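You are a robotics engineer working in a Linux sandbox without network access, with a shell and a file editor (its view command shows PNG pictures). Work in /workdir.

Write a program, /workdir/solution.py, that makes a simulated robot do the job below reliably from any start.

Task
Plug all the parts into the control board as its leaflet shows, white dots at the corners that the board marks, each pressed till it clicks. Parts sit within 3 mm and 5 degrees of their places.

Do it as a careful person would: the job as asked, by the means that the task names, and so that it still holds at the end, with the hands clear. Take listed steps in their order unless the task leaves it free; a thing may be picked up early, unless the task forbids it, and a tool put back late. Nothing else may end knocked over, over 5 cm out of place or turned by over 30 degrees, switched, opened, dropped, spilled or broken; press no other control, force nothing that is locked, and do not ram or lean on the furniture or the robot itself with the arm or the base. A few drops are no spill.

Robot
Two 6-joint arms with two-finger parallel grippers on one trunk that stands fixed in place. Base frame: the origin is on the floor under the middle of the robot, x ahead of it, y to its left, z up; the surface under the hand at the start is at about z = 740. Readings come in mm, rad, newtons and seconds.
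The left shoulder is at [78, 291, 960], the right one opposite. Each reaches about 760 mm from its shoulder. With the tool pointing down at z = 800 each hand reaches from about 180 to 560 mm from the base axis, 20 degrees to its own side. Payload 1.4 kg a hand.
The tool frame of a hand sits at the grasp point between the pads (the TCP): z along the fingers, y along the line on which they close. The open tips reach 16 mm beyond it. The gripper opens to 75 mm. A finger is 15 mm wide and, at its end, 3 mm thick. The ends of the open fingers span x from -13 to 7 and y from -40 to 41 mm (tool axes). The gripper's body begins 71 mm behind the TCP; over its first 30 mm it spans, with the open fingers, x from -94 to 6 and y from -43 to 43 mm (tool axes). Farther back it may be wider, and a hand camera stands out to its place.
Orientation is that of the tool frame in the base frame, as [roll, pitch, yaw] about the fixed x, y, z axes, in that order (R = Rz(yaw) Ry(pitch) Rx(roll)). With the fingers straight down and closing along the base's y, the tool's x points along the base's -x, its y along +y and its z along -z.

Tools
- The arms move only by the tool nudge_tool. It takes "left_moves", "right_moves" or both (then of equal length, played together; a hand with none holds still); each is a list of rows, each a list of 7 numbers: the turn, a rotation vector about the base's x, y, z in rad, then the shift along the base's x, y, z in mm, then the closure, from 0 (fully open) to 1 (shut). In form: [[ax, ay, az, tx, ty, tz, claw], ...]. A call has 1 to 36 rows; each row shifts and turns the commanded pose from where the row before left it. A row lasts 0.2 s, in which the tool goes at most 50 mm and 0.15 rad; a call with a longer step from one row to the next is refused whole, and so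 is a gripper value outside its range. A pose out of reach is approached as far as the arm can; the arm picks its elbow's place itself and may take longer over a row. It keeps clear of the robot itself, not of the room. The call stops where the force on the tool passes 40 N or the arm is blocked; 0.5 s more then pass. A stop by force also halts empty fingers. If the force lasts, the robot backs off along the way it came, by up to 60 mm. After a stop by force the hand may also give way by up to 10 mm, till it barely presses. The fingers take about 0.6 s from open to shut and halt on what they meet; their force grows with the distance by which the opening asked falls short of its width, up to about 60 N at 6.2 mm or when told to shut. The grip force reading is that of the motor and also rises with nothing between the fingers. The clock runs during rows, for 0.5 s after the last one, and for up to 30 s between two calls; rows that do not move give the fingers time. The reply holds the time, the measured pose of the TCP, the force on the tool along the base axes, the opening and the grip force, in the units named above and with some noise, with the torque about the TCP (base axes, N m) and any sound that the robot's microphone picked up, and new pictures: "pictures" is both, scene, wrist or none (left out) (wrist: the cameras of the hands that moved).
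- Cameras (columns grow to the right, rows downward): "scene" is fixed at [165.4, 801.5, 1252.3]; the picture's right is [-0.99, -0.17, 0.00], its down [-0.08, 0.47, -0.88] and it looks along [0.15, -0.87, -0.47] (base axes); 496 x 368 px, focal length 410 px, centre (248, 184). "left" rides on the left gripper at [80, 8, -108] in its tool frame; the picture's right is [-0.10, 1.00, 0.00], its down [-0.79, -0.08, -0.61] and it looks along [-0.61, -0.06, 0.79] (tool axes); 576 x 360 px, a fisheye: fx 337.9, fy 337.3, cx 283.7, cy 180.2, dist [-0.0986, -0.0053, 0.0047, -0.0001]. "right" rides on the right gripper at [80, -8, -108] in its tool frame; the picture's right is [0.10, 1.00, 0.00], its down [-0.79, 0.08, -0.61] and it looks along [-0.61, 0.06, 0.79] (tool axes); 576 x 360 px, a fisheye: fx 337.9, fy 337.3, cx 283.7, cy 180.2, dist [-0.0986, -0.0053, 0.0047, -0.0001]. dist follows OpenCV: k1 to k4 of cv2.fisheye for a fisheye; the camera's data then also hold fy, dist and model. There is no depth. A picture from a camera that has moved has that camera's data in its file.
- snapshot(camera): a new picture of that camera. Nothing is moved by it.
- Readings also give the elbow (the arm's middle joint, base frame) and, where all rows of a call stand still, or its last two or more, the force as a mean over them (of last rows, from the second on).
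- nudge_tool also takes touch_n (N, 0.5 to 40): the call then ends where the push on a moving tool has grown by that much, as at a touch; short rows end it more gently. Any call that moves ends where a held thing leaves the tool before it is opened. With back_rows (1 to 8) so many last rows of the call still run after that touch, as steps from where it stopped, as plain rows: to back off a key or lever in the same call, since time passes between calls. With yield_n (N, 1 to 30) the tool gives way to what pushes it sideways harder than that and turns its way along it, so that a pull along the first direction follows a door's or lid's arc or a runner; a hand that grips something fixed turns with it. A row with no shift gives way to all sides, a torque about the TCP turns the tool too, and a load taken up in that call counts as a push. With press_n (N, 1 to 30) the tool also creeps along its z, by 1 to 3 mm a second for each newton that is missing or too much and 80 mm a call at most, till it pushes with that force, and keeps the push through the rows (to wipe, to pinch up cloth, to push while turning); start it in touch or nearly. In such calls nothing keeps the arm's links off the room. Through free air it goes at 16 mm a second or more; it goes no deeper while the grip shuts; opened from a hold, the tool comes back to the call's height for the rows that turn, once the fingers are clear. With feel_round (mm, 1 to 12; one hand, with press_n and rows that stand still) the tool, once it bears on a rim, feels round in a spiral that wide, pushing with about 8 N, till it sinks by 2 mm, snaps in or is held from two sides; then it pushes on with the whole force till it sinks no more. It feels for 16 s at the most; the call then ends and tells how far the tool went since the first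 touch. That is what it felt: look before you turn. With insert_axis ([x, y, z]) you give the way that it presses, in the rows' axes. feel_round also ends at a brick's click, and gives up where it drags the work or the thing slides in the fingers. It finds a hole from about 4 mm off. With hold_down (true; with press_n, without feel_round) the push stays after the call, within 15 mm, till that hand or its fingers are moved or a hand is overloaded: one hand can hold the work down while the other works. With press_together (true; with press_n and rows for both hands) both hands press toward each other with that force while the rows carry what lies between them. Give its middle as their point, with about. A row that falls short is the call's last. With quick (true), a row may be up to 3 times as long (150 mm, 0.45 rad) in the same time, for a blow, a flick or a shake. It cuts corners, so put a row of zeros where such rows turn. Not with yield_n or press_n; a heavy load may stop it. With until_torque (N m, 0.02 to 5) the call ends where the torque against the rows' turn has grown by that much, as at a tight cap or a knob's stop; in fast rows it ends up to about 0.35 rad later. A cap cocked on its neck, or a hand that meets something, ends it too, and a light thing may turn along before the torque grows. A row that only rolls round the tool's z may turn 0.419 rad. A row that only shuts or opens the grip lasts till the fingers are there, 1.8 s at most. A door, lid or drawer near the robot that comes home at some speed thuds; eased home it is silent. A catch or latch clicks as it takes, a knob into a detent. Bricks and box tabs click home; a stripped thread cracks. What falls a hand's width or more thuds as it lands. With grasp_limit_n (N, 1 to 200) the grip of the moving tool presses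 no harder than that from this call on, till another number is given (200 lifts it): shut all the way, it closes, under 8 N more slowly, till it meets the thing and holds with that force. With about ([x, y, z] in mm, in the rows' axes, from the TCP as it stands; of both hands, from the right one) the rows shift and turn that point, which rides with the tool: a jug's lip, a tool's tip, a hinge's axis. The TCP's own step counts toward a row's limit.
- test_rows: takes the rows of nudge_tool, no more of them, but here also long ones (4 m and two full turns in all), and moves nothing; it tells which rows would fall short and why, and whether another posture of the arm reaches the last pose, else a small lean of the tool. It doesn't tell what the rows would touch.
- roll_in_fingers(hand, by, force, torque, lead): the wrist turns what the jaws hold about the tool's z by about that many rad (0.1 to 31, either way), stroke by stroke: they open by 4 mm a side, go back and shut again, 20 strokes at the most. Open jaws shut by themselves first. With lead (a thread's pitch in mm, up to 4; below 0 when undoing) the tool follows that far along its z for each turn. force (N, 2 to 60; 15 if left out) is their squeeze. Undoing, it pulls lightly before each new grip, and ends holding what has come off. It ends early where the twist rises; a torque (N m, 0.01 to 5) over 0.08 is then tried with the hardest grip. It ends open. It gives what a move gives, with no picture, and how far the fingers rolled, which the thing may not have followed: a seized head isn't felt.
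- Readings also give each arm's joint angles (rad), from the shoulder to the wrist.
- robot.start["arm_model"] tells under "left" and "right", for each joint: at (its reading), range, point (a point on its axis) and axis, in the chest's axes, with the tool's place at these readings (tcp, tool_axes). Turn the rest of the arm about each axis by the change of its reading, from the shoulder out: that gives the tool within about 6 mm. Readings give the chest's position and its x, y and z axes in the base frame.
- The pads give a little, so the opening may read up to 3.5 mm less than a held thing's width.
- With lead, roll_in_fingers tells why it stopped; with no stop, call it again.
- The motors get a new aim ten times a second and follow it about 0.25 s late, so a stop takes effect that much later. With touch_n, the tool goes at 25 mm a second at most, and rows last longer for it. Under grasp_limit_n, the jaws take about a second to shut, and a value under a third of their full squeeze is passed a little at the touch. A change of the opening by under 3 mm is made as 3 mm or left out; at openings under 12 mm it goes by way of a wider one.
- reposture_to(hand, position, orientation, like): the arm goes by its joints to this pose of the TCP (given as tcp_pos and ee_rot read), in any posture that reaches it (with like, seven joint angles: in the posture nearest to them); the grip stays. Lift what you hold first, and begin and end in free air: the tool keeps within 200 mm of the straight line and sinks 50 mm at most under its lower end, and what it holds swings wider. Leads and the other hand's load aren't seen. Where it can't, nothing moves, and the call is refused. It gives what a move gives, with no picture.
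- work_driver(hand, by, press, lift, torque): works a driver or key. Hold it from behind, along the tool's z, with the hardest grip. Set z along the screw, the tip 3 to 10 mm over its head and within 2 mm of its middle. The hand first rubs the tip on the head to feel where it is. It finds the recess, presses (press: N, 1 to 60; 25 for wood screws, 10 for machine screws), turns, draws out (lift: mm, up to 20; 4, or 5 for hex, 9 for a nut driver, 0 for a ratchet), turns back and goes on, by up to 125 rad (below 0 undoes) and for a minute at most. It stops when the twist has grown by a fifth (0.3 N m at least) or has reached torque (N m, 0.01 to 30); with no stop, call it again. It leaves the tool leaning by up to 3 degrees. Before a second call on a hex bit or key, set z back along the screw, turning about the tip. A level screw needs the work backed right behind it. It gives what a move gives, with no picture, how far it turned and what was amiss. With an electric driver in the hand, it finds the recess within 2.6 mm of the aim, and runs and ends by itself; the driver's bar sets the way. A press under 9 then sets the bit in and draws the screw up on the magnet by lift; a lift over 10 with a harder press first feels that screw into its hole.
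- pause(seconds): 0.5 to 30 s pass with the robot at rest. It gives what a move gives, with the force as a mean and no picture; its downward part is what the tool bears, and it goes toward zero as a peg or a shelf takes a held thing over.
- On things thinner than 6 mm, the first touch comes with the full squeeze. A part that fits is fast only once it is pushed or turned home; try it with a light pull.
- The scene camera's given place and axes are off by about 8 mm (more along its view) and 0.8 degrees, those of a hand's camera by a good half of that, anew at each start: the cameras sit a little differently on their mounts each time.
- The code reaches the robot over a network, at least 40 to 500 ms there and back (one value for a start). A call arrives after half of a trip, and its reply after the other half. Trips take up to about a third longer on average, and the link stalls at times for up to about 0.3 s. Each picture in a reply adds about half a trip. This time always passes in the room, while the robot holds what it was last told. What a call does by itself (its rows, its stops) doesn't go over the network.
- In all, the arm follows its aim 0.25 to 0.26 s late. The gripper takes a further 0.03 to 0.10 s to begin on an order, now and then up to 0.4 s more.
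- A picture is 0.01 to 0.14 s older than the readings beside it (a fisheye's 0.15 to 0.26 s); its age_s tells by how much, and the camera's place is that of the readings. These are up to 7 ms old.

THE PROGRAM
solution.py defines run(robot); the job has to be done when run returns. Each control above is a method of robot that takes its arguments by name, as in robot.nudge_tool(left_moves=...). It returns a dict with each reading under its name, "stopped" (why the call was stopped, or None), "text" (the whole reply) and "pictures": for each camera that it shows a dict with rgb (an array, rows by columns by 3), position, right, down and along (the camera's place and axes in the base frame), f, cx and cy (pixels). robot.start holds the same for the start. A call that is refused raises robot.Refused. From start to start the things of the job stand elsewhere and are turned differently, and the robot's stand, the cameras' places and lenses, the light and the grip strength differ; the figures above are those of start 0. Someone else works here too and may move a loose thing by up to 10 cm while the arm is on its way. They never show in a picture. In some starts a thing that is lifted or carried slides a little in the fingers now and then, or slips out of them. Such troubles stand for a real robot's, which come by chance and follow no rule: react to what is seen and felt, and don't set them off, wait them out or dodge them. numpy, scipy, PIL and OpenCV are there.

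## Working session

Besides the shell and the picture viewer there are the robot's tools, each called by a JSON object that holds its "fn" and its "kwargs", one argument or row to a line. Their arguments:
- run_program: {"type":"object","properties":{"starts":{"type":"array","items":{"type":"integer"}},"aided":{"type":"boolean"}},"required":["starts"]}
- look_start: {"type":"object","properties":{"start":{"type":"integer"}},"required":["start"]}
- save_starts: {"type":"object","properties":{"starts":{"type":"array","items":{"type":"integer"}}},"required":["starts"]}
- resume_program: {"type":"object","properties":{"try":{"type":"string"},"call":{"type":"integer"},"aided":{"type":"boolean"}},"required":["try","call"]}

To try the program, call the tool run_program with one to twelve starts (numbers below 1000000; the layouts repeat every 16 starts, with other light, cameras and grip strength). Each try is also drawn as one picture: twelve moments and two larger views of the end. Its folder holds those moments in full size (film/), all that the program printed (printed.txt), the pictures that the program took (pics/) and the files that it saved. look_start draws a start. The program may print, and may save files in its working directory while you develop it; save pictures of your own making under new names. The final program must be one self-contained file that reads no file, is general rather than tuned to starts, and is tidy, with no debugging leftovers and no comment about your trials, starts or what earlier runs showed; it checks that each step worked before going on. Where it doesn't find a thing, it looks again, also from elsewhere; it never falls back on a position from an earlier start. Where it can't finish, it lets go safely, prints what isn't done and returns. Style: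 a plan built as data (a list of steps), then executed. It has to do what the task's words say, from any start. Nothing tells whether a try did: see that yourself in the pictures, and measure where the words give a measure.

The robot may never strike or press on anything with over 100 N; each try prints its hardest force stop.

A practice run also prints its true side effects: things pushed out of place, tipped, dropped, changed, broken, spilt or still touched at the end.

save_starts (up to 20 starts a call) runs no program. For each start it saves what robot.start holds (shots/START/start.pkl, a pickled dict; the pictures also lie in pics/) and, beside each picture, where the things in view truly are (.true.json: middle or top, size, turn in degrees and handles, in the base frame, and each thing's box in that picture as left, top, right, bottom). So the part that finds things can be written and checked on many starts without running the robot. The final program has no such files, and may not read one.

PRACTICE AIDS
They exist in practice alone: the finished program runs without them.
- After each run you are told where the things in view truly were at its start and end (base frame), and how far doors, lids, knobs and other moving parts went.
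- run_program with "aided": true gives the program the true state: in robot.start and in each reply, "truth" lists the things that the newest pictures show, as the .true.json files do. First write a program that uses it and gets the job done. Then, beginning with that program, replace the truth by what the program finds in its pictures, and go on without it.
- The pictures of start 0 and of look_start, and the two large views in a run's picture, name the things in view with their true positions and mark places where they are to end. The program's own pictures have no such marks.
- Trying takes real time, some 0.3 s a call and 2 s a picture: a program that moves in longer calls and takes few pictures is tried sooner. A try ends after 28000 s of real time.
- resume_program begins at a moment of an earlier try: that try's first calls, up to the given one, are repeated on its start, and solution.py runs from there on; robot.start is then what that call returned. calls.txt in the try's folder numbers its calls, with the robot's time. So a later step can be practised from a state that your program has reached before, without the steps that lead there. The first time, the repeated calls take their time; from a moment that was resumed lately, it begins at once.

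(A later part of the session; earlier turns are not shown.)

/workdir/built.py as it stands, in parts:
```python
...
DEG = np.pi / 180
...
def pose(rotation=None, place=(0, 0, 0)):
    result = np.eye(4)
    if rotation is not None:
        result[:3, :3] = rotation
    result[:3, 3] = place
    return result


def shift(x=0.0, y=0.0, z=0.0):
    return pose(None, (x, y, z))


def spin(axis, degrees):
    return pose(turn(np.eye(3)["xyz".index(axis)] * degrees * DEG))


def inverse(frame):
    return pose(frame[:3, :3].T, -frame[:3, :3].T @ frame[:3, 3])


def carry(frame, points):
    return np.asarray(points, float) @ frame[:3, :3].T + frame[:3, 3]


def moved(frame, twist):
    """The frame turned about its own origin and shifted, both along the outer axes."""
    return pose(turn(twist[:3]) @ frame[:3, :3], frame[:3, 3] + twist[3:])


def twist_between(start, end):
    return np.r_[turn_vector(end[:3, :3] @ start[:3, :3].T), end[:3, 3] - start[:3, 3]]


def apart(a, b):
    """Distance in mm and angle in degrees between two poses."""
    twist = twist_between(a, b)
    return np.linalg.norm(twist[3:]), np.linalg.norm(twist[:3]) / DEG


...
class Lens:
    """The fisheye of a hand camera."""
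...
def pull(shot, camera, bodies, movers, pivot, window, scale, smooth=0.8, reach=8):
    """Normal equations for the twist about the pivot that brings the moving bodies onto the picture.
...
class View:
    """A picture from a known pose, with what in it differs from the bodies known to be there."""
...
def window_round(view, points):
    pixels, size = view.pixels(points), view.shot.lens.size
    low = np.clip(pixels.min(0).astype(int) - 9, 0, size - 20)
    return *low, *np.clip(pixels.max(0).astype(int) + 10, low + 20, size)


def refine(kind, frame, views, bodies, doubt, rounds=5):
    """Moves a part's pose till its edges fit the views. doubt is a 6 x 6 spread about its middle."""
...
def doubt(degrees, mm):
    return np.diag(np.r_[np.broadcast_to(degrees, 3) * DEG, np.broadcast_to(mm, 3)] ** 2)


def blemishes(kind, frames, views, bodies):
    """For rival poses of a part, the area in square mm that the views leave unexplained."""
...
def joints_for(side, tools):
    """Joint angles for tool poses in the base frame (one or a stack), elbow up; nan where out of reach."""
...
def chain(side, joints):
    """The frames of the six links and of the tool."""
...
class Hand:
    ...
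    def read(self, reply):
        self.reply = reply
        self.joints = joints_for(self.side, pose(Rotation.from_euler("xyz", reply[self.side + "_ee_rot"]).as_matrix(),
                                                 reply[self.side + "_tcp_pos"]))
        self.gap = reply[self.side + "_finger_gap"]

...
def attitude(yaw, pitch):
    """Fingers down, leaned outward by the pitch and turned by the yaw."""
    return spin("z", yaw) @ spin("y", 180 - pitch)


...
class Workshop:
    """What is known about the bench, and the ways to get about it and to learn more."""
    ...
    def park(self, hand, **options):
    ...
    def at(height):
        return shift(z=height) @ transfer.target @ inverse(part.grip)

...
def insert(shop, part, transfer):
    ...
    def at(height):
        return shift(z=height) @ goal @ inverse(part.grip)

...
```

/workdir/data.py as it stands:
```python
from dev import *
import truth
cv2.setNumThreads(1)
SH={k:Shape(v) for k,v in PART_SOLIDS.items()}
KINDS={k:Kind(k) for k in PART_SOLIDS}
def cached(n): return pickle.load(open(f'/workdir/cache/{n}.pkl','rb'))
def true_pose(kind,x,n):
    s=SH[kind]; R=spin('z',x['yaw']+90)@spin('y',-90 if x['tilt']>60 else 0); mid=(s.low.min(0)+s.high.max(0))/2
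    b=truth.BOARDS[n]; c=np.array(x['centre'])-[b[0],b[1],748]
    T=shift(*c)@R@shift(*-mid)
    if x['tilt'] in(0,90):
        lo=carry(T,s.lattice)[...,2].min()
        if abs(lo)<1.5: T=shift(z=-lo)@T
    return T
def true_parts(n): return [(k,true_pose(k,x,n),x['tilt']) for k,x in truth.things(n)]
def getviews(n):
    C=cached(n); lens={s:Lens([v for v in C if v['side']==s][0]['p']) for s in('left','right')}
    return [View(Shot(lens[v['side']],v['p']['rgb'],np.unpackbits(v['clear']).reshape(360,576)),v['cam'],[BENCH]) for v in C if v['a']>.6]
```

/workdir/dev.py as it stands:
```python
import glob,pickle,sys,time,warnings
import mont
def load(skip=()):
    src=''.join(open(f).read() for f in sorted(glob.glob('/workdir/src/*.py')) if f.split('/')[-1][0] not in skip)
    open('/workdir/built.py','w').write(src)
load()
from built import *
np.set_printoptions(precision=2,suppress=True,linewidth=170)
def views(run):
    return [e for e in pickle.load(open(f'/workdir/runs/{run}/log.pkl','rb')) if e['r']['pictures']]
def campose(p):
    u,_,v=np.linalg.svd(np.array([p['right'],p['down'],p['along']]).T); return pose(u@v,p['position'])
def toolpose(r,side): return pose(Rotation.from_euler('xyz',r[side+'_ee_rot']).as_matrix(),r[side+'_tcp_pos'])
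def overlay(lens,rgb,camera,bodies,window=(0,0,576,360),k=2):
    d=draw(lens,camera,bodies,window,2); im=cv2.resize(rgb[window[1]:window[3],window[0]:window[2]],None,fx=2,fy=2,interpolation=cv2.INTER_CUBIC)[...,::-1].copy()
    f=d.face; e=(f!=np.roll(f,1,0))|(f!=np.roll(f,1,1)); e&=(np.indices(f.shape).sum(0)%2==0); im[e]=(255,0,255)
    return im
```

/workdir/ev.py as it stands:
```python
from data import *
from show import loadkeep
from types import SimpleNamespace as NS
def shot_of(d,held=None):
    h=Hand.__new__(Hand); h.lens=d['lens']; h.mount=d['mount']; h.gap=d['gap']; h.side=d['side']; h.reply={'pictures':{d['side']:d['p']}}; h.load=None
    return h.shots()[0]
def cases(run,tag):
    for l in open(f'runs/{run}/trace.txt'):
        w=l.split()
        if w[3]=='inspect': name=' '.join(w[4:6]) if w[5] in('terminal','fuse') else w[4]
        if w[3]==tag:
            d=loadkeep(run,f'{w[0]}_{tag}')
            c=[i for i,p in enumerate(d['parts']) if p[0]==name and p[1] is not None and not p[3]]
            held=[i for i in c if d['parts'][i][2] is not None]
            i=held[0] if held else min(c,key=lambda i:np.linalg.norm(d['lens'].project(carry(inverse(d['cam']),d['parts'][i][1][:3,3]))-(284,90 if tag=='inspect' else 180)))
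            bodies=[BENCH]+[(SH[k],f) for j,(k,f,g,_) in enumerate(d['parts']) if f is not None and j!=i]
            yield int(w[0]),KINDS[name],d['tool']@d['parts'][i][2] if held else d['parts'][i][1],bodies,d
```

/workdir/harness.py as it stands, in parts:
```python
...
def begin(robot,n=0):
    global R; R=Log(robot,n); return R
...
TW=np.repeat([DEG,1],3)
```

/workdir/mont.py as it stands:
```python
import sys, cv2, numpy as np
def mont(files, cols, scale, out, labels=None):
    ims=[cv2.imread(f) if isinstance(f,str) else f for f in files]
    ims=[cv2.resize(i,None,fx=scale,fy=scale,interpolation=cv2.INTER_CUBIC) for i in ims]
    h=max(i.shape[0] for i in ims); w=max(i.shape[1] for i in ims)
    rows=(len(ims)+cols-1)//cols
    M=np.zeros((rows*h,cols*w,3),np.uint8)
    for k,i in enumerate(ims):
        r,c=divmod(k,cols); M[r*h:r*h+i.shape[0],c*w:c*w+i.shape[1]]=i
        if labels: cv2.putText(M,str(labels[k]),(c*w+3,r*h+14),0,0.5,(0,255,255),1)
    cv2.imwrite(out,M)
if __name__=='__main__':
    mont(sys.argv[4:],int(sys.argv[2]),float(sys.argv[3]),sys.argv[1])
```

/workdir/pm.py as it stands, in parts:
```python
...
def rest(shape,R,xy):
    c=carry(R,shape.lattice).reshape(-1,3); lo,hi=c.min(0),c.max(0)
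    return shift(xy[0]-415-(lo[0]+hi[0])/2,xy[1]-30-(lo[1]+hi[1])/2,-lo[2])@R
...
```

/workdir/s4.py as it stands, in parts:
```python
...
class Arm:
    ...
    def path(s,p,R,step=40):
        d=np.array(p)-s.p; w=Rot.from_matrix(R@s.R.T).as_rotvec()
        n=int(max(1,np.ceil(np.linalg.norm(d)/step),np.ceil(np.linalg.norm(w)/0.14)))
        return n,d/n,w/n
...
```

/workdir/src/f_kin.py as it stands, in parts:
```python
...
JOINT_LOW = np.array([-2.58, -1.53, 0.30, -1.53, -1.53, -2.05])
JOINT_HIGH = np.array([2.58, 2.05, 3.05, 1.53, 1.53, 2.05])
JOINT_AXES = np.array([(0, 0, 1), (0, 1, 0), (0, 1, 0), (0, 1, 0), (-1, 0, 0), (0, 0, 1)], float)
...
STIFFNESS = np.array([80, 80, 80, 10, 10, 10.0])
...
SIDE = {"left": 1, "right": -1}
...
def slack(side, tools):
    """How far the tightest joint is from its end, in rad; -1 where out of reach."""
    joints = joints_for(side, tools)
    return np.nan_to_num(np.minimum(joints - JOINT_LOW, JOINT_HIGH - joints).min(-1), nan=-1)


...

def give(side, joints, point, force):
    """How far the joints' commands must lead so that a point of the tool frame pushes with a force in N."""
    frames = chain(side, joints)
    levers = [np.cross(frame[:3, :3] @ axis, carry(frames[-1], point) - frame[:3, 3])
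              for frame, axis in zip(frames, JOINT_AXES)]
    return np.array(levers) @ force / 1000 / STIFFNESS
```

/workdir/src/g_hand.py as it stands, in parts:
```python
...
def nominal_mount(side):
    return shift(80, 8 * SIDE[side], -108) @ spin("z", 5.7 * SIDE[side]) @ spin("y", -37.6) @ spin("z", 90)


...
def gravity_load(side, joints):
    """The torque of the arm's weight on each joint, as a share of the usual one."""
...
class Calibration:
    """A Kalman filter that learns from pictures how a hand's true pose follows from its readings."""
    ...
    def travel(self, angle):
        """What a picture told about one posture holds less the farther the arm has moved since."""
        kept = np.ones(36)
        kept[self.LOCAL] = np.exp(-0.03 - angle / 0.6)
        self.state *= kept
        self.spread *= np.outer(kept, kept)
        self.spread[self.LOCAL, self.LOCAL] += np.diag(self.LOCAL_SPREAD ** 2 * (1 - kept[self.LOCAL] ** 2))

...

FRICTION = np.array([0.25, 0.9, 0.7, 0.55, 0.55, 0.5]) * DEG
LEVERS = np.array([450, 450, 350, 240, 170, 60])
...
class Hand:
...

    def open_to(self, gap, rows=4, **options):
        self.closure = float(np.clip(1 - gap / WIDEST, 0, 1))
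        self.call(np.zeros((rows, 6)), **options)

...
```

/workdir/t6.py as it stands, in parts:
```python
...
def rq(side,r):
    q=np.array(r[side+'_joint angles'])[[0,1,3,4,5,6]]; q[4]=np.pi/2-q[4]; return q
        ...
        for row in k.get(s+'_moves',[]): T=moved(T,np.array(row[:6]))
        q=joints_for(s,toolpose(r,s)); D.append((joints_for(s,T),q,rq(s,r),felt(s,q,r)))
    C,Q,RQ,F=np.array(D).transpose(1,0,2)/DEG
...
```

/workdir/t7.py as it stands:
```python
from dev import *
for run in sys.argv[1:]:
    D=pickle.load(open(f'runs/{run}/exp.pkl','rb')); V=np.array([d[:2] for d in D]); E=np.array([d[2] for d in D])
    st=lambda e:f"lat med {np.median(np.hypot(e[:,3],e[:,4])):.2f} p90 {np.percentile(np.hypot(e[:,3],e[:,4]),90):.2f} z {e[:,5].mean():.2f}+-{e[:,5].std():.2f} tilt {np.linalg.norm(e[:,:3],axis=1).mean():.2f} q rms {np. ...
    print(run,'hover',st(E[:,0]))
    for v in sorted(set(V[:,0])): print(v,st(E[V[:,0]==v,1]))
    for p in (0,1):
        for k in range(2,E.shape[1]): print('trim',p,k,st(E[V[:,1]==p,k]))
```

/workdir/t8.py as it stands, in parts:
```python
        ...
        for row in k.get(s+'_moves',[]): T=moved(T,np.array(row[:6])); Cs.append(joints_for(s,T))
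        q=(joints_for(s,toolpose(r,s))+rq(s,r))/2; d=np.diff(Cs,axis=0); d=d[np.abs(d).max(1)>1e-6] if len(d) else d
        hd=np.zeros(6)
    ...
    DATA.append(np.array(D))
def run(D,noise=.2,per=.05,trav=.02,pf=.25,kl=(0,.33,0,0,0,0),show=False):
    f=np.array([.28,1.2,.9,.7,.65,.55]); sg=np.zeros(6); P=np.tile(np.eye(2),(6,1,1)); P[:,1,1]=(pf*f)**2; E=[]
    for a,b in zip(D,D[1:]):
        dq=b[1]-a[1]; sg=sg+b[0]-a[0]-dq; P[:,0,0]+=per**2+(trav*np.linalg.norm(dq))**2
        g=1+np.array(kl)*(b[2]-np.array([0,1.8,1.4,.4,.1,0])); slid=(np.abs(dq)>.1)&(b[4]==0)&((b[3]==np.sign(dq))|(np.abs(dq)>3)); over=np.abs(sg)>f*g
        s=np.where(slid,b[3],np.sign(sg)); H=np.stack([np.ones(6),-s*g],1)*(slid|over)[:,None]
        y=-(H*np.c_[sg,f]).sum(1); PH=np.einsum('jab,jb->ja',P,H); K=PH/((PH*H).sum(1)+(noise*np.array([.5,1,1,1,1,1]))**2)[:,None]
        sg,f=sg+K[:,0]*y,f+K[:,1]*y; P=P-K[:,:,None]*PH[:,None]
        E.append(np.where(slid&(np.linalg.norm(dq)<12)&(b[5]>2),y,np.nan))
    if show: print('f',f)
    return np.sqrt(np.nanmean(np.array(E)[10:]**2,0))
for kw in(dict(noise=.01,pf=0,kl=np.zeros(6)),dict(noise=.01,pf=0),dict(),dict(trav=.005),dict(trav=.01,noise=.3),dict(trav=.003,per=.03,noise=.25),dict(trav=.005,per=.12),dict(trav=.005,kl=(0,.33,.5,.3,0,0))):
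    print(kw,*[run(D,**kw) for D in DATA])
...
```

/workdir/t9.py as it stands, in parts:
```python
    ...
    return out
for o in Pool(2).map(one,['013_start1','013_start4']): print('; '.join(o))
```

```bash
cd /workdir; export OMP_NUM_THREADS=1 OPENBLAS_NUM_THREADS=1; python3 - <<'EOF'
s=open('t8.py').read()
s=s.replace("q=(joints_for(s,toolpose(r,s))+rq(s,r))/2","q=joints_for(s,toolpose(r,s))")
s=s.replace("f=np.array([.28,1.2,.9,.7,.65,.55]);","f=np.array(f0);").replace("show=False)","show=False,f0=(.28,1.2,.9,.7,.65,.55))")
s=s.replace("E.append(np.where(slid&(np.linalg.norm(dq)<12)&(b[5]>2),y,np.nan))","""if np.linalg.norm(dq)<12 and b[5][0]>2 and not b[4][0]:
            d=twist_between(chain('left',b[1]*DEG)[-1],chain('left',(b[1]+y*slid)*DEG)[-1])[3:]; E.append((np.hypot(*d[:2]),d[2]))""")
s=s.replace("np.sqrt(np.nanmean(np.array(E)[10:]**2,0))","np.sqrt(np.nanmean(np.array(E)[4:]**2,0))")
s=s.replace("for kw in(","for kw in(dict(noise=.01,pf=0,f0=(.2,.9,.6,.5,.55,.55)),dict(noise=.25,pf=0,trav=.003,f0=(.2,.9,.6,.5,.55,.55)),dict(noise=.25,pf=0,trav=.003),dict(noise=.25,pf=0,trav=.001,per=.02),dict(noise=.25,trav=.001,per=.02),")
open('t8.py','w').write(s)
EOF
python3 t8.py
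```

```text
{'noise': 0.01, 'pf': 0, 'f0': (0.2, 0.9, 0.6, 0.5, 0.55, 0.55)} [2.48 3.3 ] [1.86 2.03]
{'noise': 0.25, 'pf': 0, 'trav': 0.003, 'f0': (0.2, 0.9, 0.6, 0.5, 0.55, 0.55)} [2.16 2.93] [1.46 1.53]
{'noise': 0.25, 'pf': 0, 'trav': 0.003} [2.6  4.27] [1.94 2.23]
{'noise': 0.25, 'pf': 0, 'trav': 0.001, 'per': 0.02} [2.36 4.02] [1.76 1.89]
{'noise': 0.25, 'trav': 0.001, 'per': 0.02} [2.04 2.66] [1.4  1.37]
{'noise': 0.01, 'pf': 0, 'kl': array([0., 0., 0., 0., 0., 0.])} [3.02 4.19] [2.57 2.66]
{'noise': 0.01, 'pf': 0} [3.11 5.13] [2.59 3.25]
{} [2.35 2.83] [1.55 1.82]
{'trav': 0.005} [2.22 2.71] [1.45 1.65]
{'trav': 0.01, 'noise': 0.3} [2.28 2.75] [1.48 1.68]
{'trav': 0.003, 'per': 0.03, 'noise': 0.25} [2.15 2.68] [1.4  1.51]
{'trav': 0.005, 'per': 0.12} [2.23 2.72] [1.47 1.67]
{'trav': 0.005, 'kl': (0, 0.33, 0.5, 0.3, 0, 0)} [2.24 2.71] [1.47 1.67]
f [0.17 0.81 0.55 0.43 0.49 0.61]
f [0.13 0.84 0.51 0.43 0.47 0.51]
```

```bash
cd /workdir; export OMP_NUM_THREADS=1 OPENBLAS_NUM_THREADS=1; cp -r src src_ctx4; python3 - <<'EOF'
s=open('src/f_kin.py').read()
a=s.index('def give(')
s=s[:a]+'''def jacobian(side, joints, point):
    """How the tool turns and how a point of its frame moves with each joint, a column to each."""
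    frames = chain(side, joints)
    axes = np.array([frame[:3, :3] @ axis for frame, axis in zip(frames, JOINT_AXES)])
    return np.c_[axes, np.cross(axes, carry(frames[-1], point) - np.array(frames)[:-1, :3, 3])].T
'''
open('src/f_kin.py','w').write(s)
s=open('src/g_hand.py').read()
a=s.index('FRICTION = '); b=s.index('    def open_to(')
s=s[:a]+'''FRICTION = np.array([0.2, 0.9, 0.6, 0.5, 0.55, 0.55]) * DEG
SCATTER = np.array([0.1, 0.22, 0.25, 0.2, 0.2, 0.2]) * DEG
JOINT_SETS = np.array(list(itertools.product((0, 1), repeat=6)))
USUAL_BENCH = np.array([480, 0, 748.0])


class Hand:
    """One arm. Its command is kept ahead of the joints by what their friction swallows."""

    def __init__(self, robot, side):
        self.robot, self.side = robot, side
        self.lens = Lens(robot.start["pictures"][side])
        self.mount = nominal_mount(side)
        self.calibration = Calibration(side, USUAL_BENCH)
        self.lead, self.lead_doubt, self.heading = np.zeros(6), np.full(6, DEG ** 2), np.zeros(6)
        self.closure, self.load, self.parked, self.clicked = 0.0, None, False, False
        self.read(robot.start)

    def read(self, reply):
        self.reply = reply
        self.joints = joints_for(self.side, pose(Rotation.from_euler("xyz", reply[self.side + "_ee_rot"]).as_matrix(),
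                                                 reply[self.side + "_tcp_pos"]))
        self.gap = reply[self.side + "_finger_gap"]

    def tool(self):
        return self.calibration.tool(self.joints, self.heading)

    def readings(self, tool):
        return self.calibration.readings(tool, self.heading)

    def friction(self, joints):
        return FRICTION * (1, 0.4 + 0.33 * abs(gravity_load(self.side, joints)[1]), 1, 1, 1, 1)

    def call(self, commands, **options):
        """One call that leads the joints' command through these values. False if it was stopped."""
        before, tools = self.joints, [chain(self.side, joints)[-1] for joints in (self.joints + self.lead, *commands)]
        rows = [[*map(float, twist_between(a, b)), float(self.closure)] for a, b in zip(tools, tools[1:])]
        self.read(self.robot.nudge_tool(**{self.side + "_moves": rows}, **options))
        angle = np.linalg.norm(self.joints - before)
        self.calibration.travel(angle)
        self.clicked |= "snap" in str(self.reply.get("heard"))
        self.lead, self.lead_doubt = commands[-1] - self.joints, self.lead_doubt + (0.03 * DEG) ** 2 + (0.002 * angle) ** 2
        if self.reply["stopped"]:
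            self.lead, self.lead_doubt = np.zeros(6), np.full(6, DEG ** 2)
        return not self.reply["stopped"]

    def command(self, corners, rest, **options):
        """Goes through the joint commands, one row to each where the rows' limits allow, and rests for some rows."""
        commands = []
        for start, end in zip([self.joints + self.lead, *corners], corners):
            for count in itertools.count(1):
                tools = [chain(self.side, joints)[-1] for joints in np.linspace(start, end, count + 1)]
                if (np.array([apart(a, b) for a, b in zip(tools, tools[1:])]) < (45, 8.3)).all():
                    break
            commands += list(np.linspace(start, end, count + 1)[1:])
        commands += [corners[-1]] * rest
        while len(commands) > 36:
            if not self.call(commands[:30]):
                return False
            commands = commands[30:]
        return self.call(commands, **options)

    def follow(self, path, rest=2, touching=False, **options):
        """Runs through joint readings. Unless it may end in touch, it learns from where the joints come to rest."""
        corners, first = [], self.joints
        for last, joints in zip([first, *path], path):
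            moving = np.abs(joints - last) > 0.02 * DEG
            self.heading = np.where(moving, np.sign(joints - last), self.heading)
            corners.append(joints + moving * self.heading * self.friction(joints))
        if not self.command(corners, rest, **options):
            return False
        if not touching:
            friction = self.friction(self.joints)
            slid = moving & (np.abs(self.joints - first) > 0.1 * DEG)
            surprise = np.where(slid, self.heading * friction, self.lead.clip(-friction, friction)) - self.lead
            gain = (surprise != 0) * self.lead_doubt / (self.lead_doubt + SCATTER ** 2)
            self.lead, self.lead_doubt = self.lead + gain * surprise, self.lead_doubt * (1 - gain)
        return True

    def glide(self, tool, step=8, **options):
        """Moves in a straight line, by about so many mm a row."""
        start = self.tool()
        twist = twist_between(start, tool)
        shares = np.linspace(0, 1, int(np.linalg.norm(twist * np.repeat([100, 1], 3)) / step) + 2)[1:]
        return self.follow([self.within_reach(moved(start, twist * share)) for share in shares], **options)

    def within_reach(self, tool):
        """Joint readings for the pose, drawn in toward the shoulder if it is too far out."""
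        shoulder = self.calibration.stand[:3, 3]
        for share in np.arange(0, 0.5, 0.005):
            joints = self.readings(shift(*share * (shoulder - tool[:3, 3])[:2]) @ tool)
            if joints[2] > JOINT_LOW[2] + 0.04:
                return np.clip(joints, JOINT_LOW + 0.02, JOINT_HIGH - 0.02)
        return self.joints

    def aim(self, tool, point):
        """Joint readings that bring a point of the tool frame to where that pose has it.

        Joints stick and slip, so those whose help is worth less than their scatter stay as they are.
        """
        target = self.within_reach(tool)
        slopes = jacobian(self.side, target, point) * np.array([45, 45, 45, 1, 1, 0.6])[:, None]
        miss = slopes @ (target - self.joints)
        steps = np.linalg.pinv(slopes * JOINT_SETS[:, None], 1e-6) @ miss
        scatter = SCATTER * JOINT_SETS * np.where(np.abs(steps) > 0.6 * DEG, 0.7, 1.1)
        costs = ((steps @ slopes.T - miss) ** 2).sum(1) + scatter ** 2 @ (slopes ** 2).sum(0)
        return self.joints + steps[costs.argmin()]

    def approach(self, tool, point, rows, **options):
        """A short, exact move."""
        return self.follow(np.linspace(self.joints, self.aim(tool, point), rows + 1)[1:], **options)

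    def push(self, joints, point, forces, rest=2, **options):
        """Aims at the joint readings and pushes there, at a point of the tool frame, with one force after another."""
        levers = jacobian(self.side, joints, point)[3:] / 1000
        return self.command([joints + force @ levers / STIFFNESS for force in forces], rest, **options)

'''+s[b:]
s=s.replace("self.call(np.zeros((rows, 6)), **options)","self.call([self.joints + self.lead] * rows, **options)")
open('src/g_hand.py','w').write(s)
EOF
python3 dev.py; cat > solution.py <<'EOF'
import sys; sys.path.insert(0,'/workdir')
from harness import *
def run(robot):
    R=begin(robot); out=[]
    H=[Hand(R,s) for s in SIDE]
    W=Workshop.__new__(Workshop); W.hands=H; W.terrain=None
    for h in sorted(H,key=lambda hand: -abs(chain(hand.side, hand.joints)[-1][1, 3])): W.park(h)
    h=H[int(robot.start['left_tcp_pos'][0]*10)%2]; sg=SIDE[h.side]; rng=np.random.default_rng(1); h.calibration.state[:]=0; B=shift(*-USUAL_BENCH); P=(0,0,10)
    for trial in range(72):
        while True:
            T=shift(rng.uniform(300,520),sg*rng.uniform(0,280),860)@attitude(rng.uniform(-80,80),rng.uniform(-25,35))
            if slack(h.side,T)>.2 and slack(h.side,shift(z=60)@T)>.15 and joints_for(h.side,T)[2]>.8: break
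        Q=lambda z:joints_for(h.side,shift(z=z)@T); at=lambda z:B@shift(z=z)@T
        n=int(np.abs(Q(45)-h.joints).max()/.1)+2
        h.follow([*np.linspace(h.joints,Q(45),n)[1:],Q(30)],rest=3)
        E=lambda z=0:np.r_[twist_between(shift(z=z)@T@shift(z=10),chain(h.side,h.joints)[-1]@shift(z=10))/TW,(h.joints-Q(z))/DEG]
        v=trial%3; es=[E(30)]
        if v==0: h.glide(at(0),6)
        if v==1: h.approach(at(0),P,5)
        if v==2: h.approach(at(0),P,10)
        es.append(E())
        for k in range(2):
            if trial%2: h.approach(at(0),P,2)
            else: h.approach(at(12),P,2,rest=0); h.approach(at(0),P,5)
            es.append(E())
        out.append((v,trial%2,es))
        pickle.dump(out,open('exp.pkl','wb'))
EOF
```

```text
(no output)
```

{"fn": "run_program", "kwargs": {
  "starts": [2,5]
}}

```text
start 2: the program ran to its end; ended at 835 s after 362 calls; force stops 0; side effects: none; picture: runs/018_start2/film.png
truly, at the start (base frame, mm): processor module middle [597.0, 254.0, 749.0], turned -103.0 degrees; regulator module middle [360.0, 219.0, 757.0], turned -177.0 degrees; receiver module middle [290.0, 100.0, 758.0], turned -33.0 degrees; motor driver middle [540.0, 258.0, 756.0], turned 52.0 degrees; motor driver middle [554.0, 126.0, 756.0], turned -60.0 degrees; plug-in relay middle [226.0, 272.0, 752.0], turned 173.0 degrees; plug-in relay middle [530.0, 24.0, 756.0], turned 55.0 degrees; green blade fuse middle [526.0, -77.0, 752.0], turned -122.0 degrees; orange blade fuse middle [239.0, -173.0, 752.0], turned -79.0 degrees; red blade fuse middle [239.0, -87.0, 752.0], turned -176.0 degrees; two-way terminal block middle [341.0, -237.0, 755.0], turned 124.0 degrees; two-way terminal block middle [496.0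, -266.0, 755.0], turned 154.0 degrees; three-way terminal block middle [395.0, -250.0, 755.0], turned 46.0 degrees; four-way terminal block middle [440.0, -219.0, 755.0], turned 2.0 degrees; speed knob middle [261.0, 8.0, 756.0], turned 149.0 degrees; control board middle [415.0, -20.0, 768.0], turned -90.0 degrees
truly, at the end (base frame, mm): processor module middle [597.0, 254.0, 749.0], turned -103.0 degrees; regulator module middle [360.0, 219.0, 757.0], turned -177.0 degrees; receiver module middle [290.0, 100.0, 758.0], turned -33.0 degrees; motor driver middle [540.0, 258.0, 756.0], turned 52.0 degrees; motor driver middle [554.0, 126.0, 756.0], turned -60.0 degrees; plug-in relay middle [226.0, 272.0, 752.0], turned 173.0 degrees; plug-in relay middle [530.0, 24.0, 756.0], turned 55.0 degrees; green blade fuse middle [526.0, -77.0, 752.0], turned -122.0 degrees; orange blade fuse middle [239.0, -173.0, 752.0], turned -79.0 degrees; red blade fuse middle [239.0, -87.0, 752.0], turned -176.0 degrees; two-way terminal block middle [341.0, -237.0, 755.0], turned 124.0 degrees; two-way terminal block middle [496.0, -266.0, 755.0], turned 154.0 degrees; three-way terminal block middle [395.0, -250.0, 755.0], turned 46.0 degrees; four-way terminal block middle [440.0, -219.0, 755.0], turned 2.0 degrees; speed knob middle [261.0, 8.0, 756.0], turned 149.0 degrees; control board middle [415.0, -20.0, 768.0], turned -90.0 degrees

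start 5: the program ran to its end; ended at 880 s after 362 calls; force stops 0; side effects: none; picture: runs/018_start5/film.png
truly, at the start (base frame, mm): processor module middle [514.0, 83.0, 758.0], turned 104.0 degrees; regulator module middle [418.0, 86.0, 757.0], turned -126.0 degrees; receiver module middle [250.0, 187.0, 758.0], turned 109.0 degrees; motor driver middle [363.0, 146.0, 756.0], turned -22.0 degrees; motor driver middle [297.0, 3.0, 756.0], turned -99.0 degrees; plug-in relay middle [549.0, 226.0, 756.0], turned 89.0 degrees; plug-in relay middle [266.0, -77.0, 756.0], turned 140.0 degrees; green blade fuse middle [238.0, -116.0, 752.0], turned 13.0 degrees; orange blade fuse middle [451.0, -208.0, 752.0], turned -106.0 degrees; red blade fuse middle [267.0, 69.0, 752.0], turned -78.0 degrees; two-way terminal block middle [407.0, -281.0, 755.0], turned -57.0 degrees; two-way terminal block middle [547.0, -256.0, 755.0], turned -16.0 degrees; three-way terminal block middle [354.0, -314.0, 755.0], turned -74.0 degrees; four-way terminal block middle [506.0, -312.0, 755.0], turned -48.0 degrees; speed knob middle [439.0, 223.0, 756.0], turned -22.0 degrees; dusting brush middle [290.0, 415.0, 783.0], turned -90.0 degrees
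truly, at the end (base frame, mm): processor module middle [514.0, 83.0, 758.0], turned 104.0 degrees; regulator module middle [418.0, 86.0, 757.0], turned -126.0 degrees; receiver module middle [250.0, 187.0, 758.0], turned 109.0 degrees; motor driver middle [363.0, 146.0, 756.0], turned -22.0 degrees; motor driver middle [297.0, 3.0, 756.0], turned -99.0 degrees; plug-in relay middle [549.0, 226.0, 756.0], turned 89.0 degrees; plug-in relay middle [266.0, -77.0, 756.0], turned 140.0 degrees; green blade fuse middle [238.0, -116.0, 752.0], turned 13.0 degrees; orange blade fuse middle [451.0, -208.0, 752.0], turned -106.0 degrees; red blade fuse middle [267.0, 69.0, 752.0], turned -78.0 degrees; two-way terminal block middle [407.0, -281.0, 755.0], turned -57.0 degrees; two-way terminal block middle [547.0, -256.0, 755.0], turned -16.0 degrees; three-way terminal block middle [354.0, -314.0, 755.0], turned -74.0 degrees; four-way terminal block middle [506.0, -312.0, 755.0], turned -48.0 degrees; speed knob middle [439.0, 223.0, 756.0], turned -22.0 degrees; swab tube middle [395.0, 320.0, 778.0], turned -90.0 degrees
```

```bash
cd /workdir; python3 t7.py 018_start2 018_start5
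```

```text
018_start2 hover lat med 2.69 p90 4.66 z -0.15+-2.02 tilt 0.91 q rms [0.3  0.39 0.57 0.43 0.58 0.66]
0 lat med 1.14 p90 2.12 z 0.90+-1.26 tilt 0.39 q rms [0.18 0.28 0.4  0.3  0.29 0.21]
1 lat med 1.22 p90 1.78 z 1.09+-1.43 tilt 0.52 q rms [0.24 0.34 0.38 0.33 0.46 0.23]
2 lat med 1.40 p90 2.36 z 1.33+-1.16 tilt 0.51 q rms [0.24 0.49 0.78 0.62 0.43 0.28]
trim 0 2 lat med 1.11 p90 2.70 z 1.57+-1.65 tilt 0.61 q rms [0.21 0.35 0.6  0.63 0.38 0.26]
trim 0 3 lat med 1.35 p90 2.30 z 1.86+-1.12 tilt 0.59 q rms [0.21 0.33 0.66 0.68 0.4  0.27]
trim 1 2 lat med 0.96 p90 1.55 z 0.55+-1.10 tilt 0.44 q rms [0.2  0.3  0.52 0.48 0.32 0.24]
trim 1 3 lat med 0.73 p90 1.34 z 0.33+-0.95 tilt 0.52 q rms [0.19 0.3  0.5  0.48 0.35 0.3 ]
018_start5 hover lat med 2.13 p90 3.80 z -0.17+-1.47 tilt 0.84 q rms [0.25 0.24 0.35 0.32 0.56 0.48]
0 lat med 1.28 p90 1.94 z 0.81+-1.19 tilt 0.36 q rms [0.12 0.22 0.23 0.17 0.24 0.19]
1 lat med 1.17 p90 1.76 z 0.75+-0.99 tilt 0.51 q rms [0.22 0.32 0.5  0.45 0.47 0.25]
2 lat med 1.11 p90 1.65 z 1.19+-1.18 tilt 0.54 q rms [0.29 0.23 0.31 0.31 0.5  0.27]
trim 0 2 lat med 1.28 p90 1.88 z 1.81+-1.37 tilt 0.59 q rms [0.21 0.34 0.36 0.39 0.44 0.28]
trim 0 3 lat med 1.09 p90 2.35 z 1.82+-1.05 tilt 0.59 q rms [0.19 0.32 0.43 0.46 0.41 0.27]
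trim 1 2 lat med 0.77 p90 1.16 z 0.73+-1.05 tilt 0.50 q rms [0.2  0.27 0.29 0.29 0.37 0.36]
trim 1 3 lat med 0.72 p90 1.17 z 0.59+-0.80 tilt 0.51 q rms [0.21 0.25 0.29 0.28 0.38 0.35]
```

```bash
cd /workdir; export OMP_NUM_THREADS=1 OPENBLAS_NUM_THREADS=1; cat > t10.py <<'EOF'
from ev import *
from multiprocessing import Pool
TW=np.repeat([DEG,1],3)
def one(run):
    out=[]
    for n,K,F,bodies,d in cases(run,'grip'):
        v=View(shot_of(d),d['cam'],bodies); tool=d['tool']; ax=np.kron(np.eye(2),tool[:3,:3]); row=[]
        cen=lambda f:inverse(tool)@f@shift(*K.middle)
        for p in ((0,0,0,0,0,0),(0,0,0,0,0,-2),(0,0,0,0,0,-5),(0,0,0,3,0,0),(0,10,0,0,0,0),(0,-20,0,0,0,0)):
            G=tool@moved(cen(F),np.array(p)*TW)@shift(*-K.middle)
            firm=refine(K,G,[v],bodies,ax@doubt(.4,.12)@ax.T,3)
            loose=refine(K,G,[v],bodies,ax@doubt((.5,6,.5),(2,.2,2))@ax.T,7)
            fr=[firm,loose]
            if not any(p): fr.append(refine(K,G@shift(*K.middle)@spin('z',180)@shift(*-K.middle),[v],bodies,ax@doubt(.7,.3)@ax.T,3))
            b=blemishes(K,fr,[v],bodies); ed=[pull(v.shot,v.camera,bodies+[(K.shape,f)],[len(bodies)],f[:3,3],window_round(v,carry(f,K.corners)),2,1.2,24)[2] for f in fr]
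            row.append(np.r_[b[0]-b[1],ed[1]-ed[0],(twist_between(cen(F),cen(firm))/TW)[[1,3,5]],(twist_between(cen(F),cen(loose))/TW)[[1,3,5]],b[0]-b[-1],ed[-1]-ed[0],ed[0]])
        out.append((n,K.name,np.array(row)))
    return out
O=sum(Pool(2).map(one,['013_start1','013_start4']),[]); pickle.dump(O,open('/tmp/o.pkl','wb'))
A=np.array([o[2] for o in O])
for k in range(6):
    print(k); print(np.percentile(A[:,k][:,[0,1,2,3,4,5,6,7,10]],[2,15,50,85,98],axis=0))
print([(o[0],o[1][:4],int(o[2][0,8]),round(o[2][0,9],2)) for o in O if len(KINDS[o[1]].turns)==1 and o[2][0,8]>-25])
EOF
time python3 t10.py
```

```text
0
[[-13.96  -0.13  -0.42  -0.16  -0.09  -8.89  -3.12  -2.74   0.47]
 [ -0.5   -0.01  -0.26  -0.09  -0.03  -3.36  -1.49  -1.13   0.6 ]
 [  2.38   0.01  -0.04  -0.02  -0.    -0.51  -0.37   0.22   0.77]
 [ 12.22   0.03   0.19   0.04   0.03   3.28   0.72   1.7    0.87]
 [ 25.97   0.15   0.57   0.08   0.05   7.56   1.98   3.68   0.91]]
1
[[ -0.31  -0.03  -1.5   -0.    -2.   -10.84  -2.99  -3.15   0.43]
 [  6.33   0.01  -1.13   0.17  -1.89  -5.06  -1.06  -2.04   0.53]
 [ 15.21   0.08  -0.31   0.34  -1.78  -0.87  -0.07  -0.6    0.69]
 [ 30.01   0.14  -0.04   0.49  -1.66   3.68   1.1    1.3    0.81]
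 [ 46.93   0.22   0.38   0.63  -1.55  10.69   2.17   3.26   0.87]]
2
[[ -8.76  -0.06  -1.6   -0.08  -5.04 -14.61  -2.53  -9.26  -0.11]
 [ 21.93   0.17  -0.66   0.07  -4.96 -11.16  -0.68  -4.83   0.07]
 [ 62.84   0.43  -0.19   0.19  -4.88  -1.93   0.4   -2.65   0.23]
 [109.48   0.63   0.02   0.38  -4.75   4.33   1.97  -0.96   0.48]
 [142.53   0.86   0.6    0.67  -4.57  19.38   4.6    2.38   0.61]]
3
[[  1.46  -0.01  -0.21   2.29  -0.45 -10.18  -1.99  -4.49  -0.01]
 [ 20.51   0.12  -0.     2.52  -0.25  -3.57  -0.83  -1.89   0.12]
 [ 73.28   0.42   0.22   2.74  -0.13  -0.15   0.58  -0.3    0.27]
 [109.36   0.64   0.85   2.96  -0.03   4.49   2.65   1.8    0.46]
 [153.54   0.82   1.54   3.07   0.05  10.57   4.14   3.1    0.59]]
4
[[-13.37  -0.04   8.13  -0.48  -0.36  -5.33  -4.12  -3.71   0.28]
 [  2.22   0.     9.07  -0.06  -0.05  -0.93  -1.31  -1.12   0.39]
 [ 16.35   0.11   9.66   0.14   0.08   3.17  -0.16   0.6    0.63]
 [ 50.43   0.37   9.96   0.4    0.24   8.23   0.94   2.14   0.75]
 [ 94.24   0.51  10.14   0.61   0.39  15.82   2.67   7.38   0.85]]
5
[[  2.94  -0.06 -20.17  -0.55  -0.33 -29.23  -3.95  -2.76  -0.04]
 [ 13.03   0.04 -19.95  -0.26  -0.15 -17.06  -2.09  -1.46   0.19]
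 [ 49.7    0.26 -19.77  -0.09  -0.04  -7.33  -0.23  -0.14   0.42]
 [107.12   0.63 -19.14   0.08   0.08  -1.11   0.51   2.05   0.63]
 [182.45   0.8  -18.76   0.23   0.17   1.63   2.19   6.58   0.76]]
[(157, 'rece', 3, np.float64(-0.0)), (172, 'rece', 157, np.float64(0.27)), (179, 'rece', 136, np.float64(0.33)), (187, 'rece', 133, np.float64(0.33)), (332, 'grey', -16, np.float64(0.03)), (361, 'grey', -16, np.float64(-0.06)), (369, 'grey', -20, np.float64(0.03)), (483, 'gree', -11, np.float64(-0.01)), (498, 'gree', -24, np.float64(0.06)), (183, 'rece', -10, np.float64(-0.08)), (190, 'rece', -10, np.float64(-0.07)), (198, 'rece', -15, np.float64(-0.09)), (206, 'rece', -16, np.float64(-0.09)), (324, 'grey', -17, np.float64(-0.04)), (384, 'oran', -17, np.float64(-0.09))]
real	1m34.256s
user	2m49.925s
sys	0m5.795s
```

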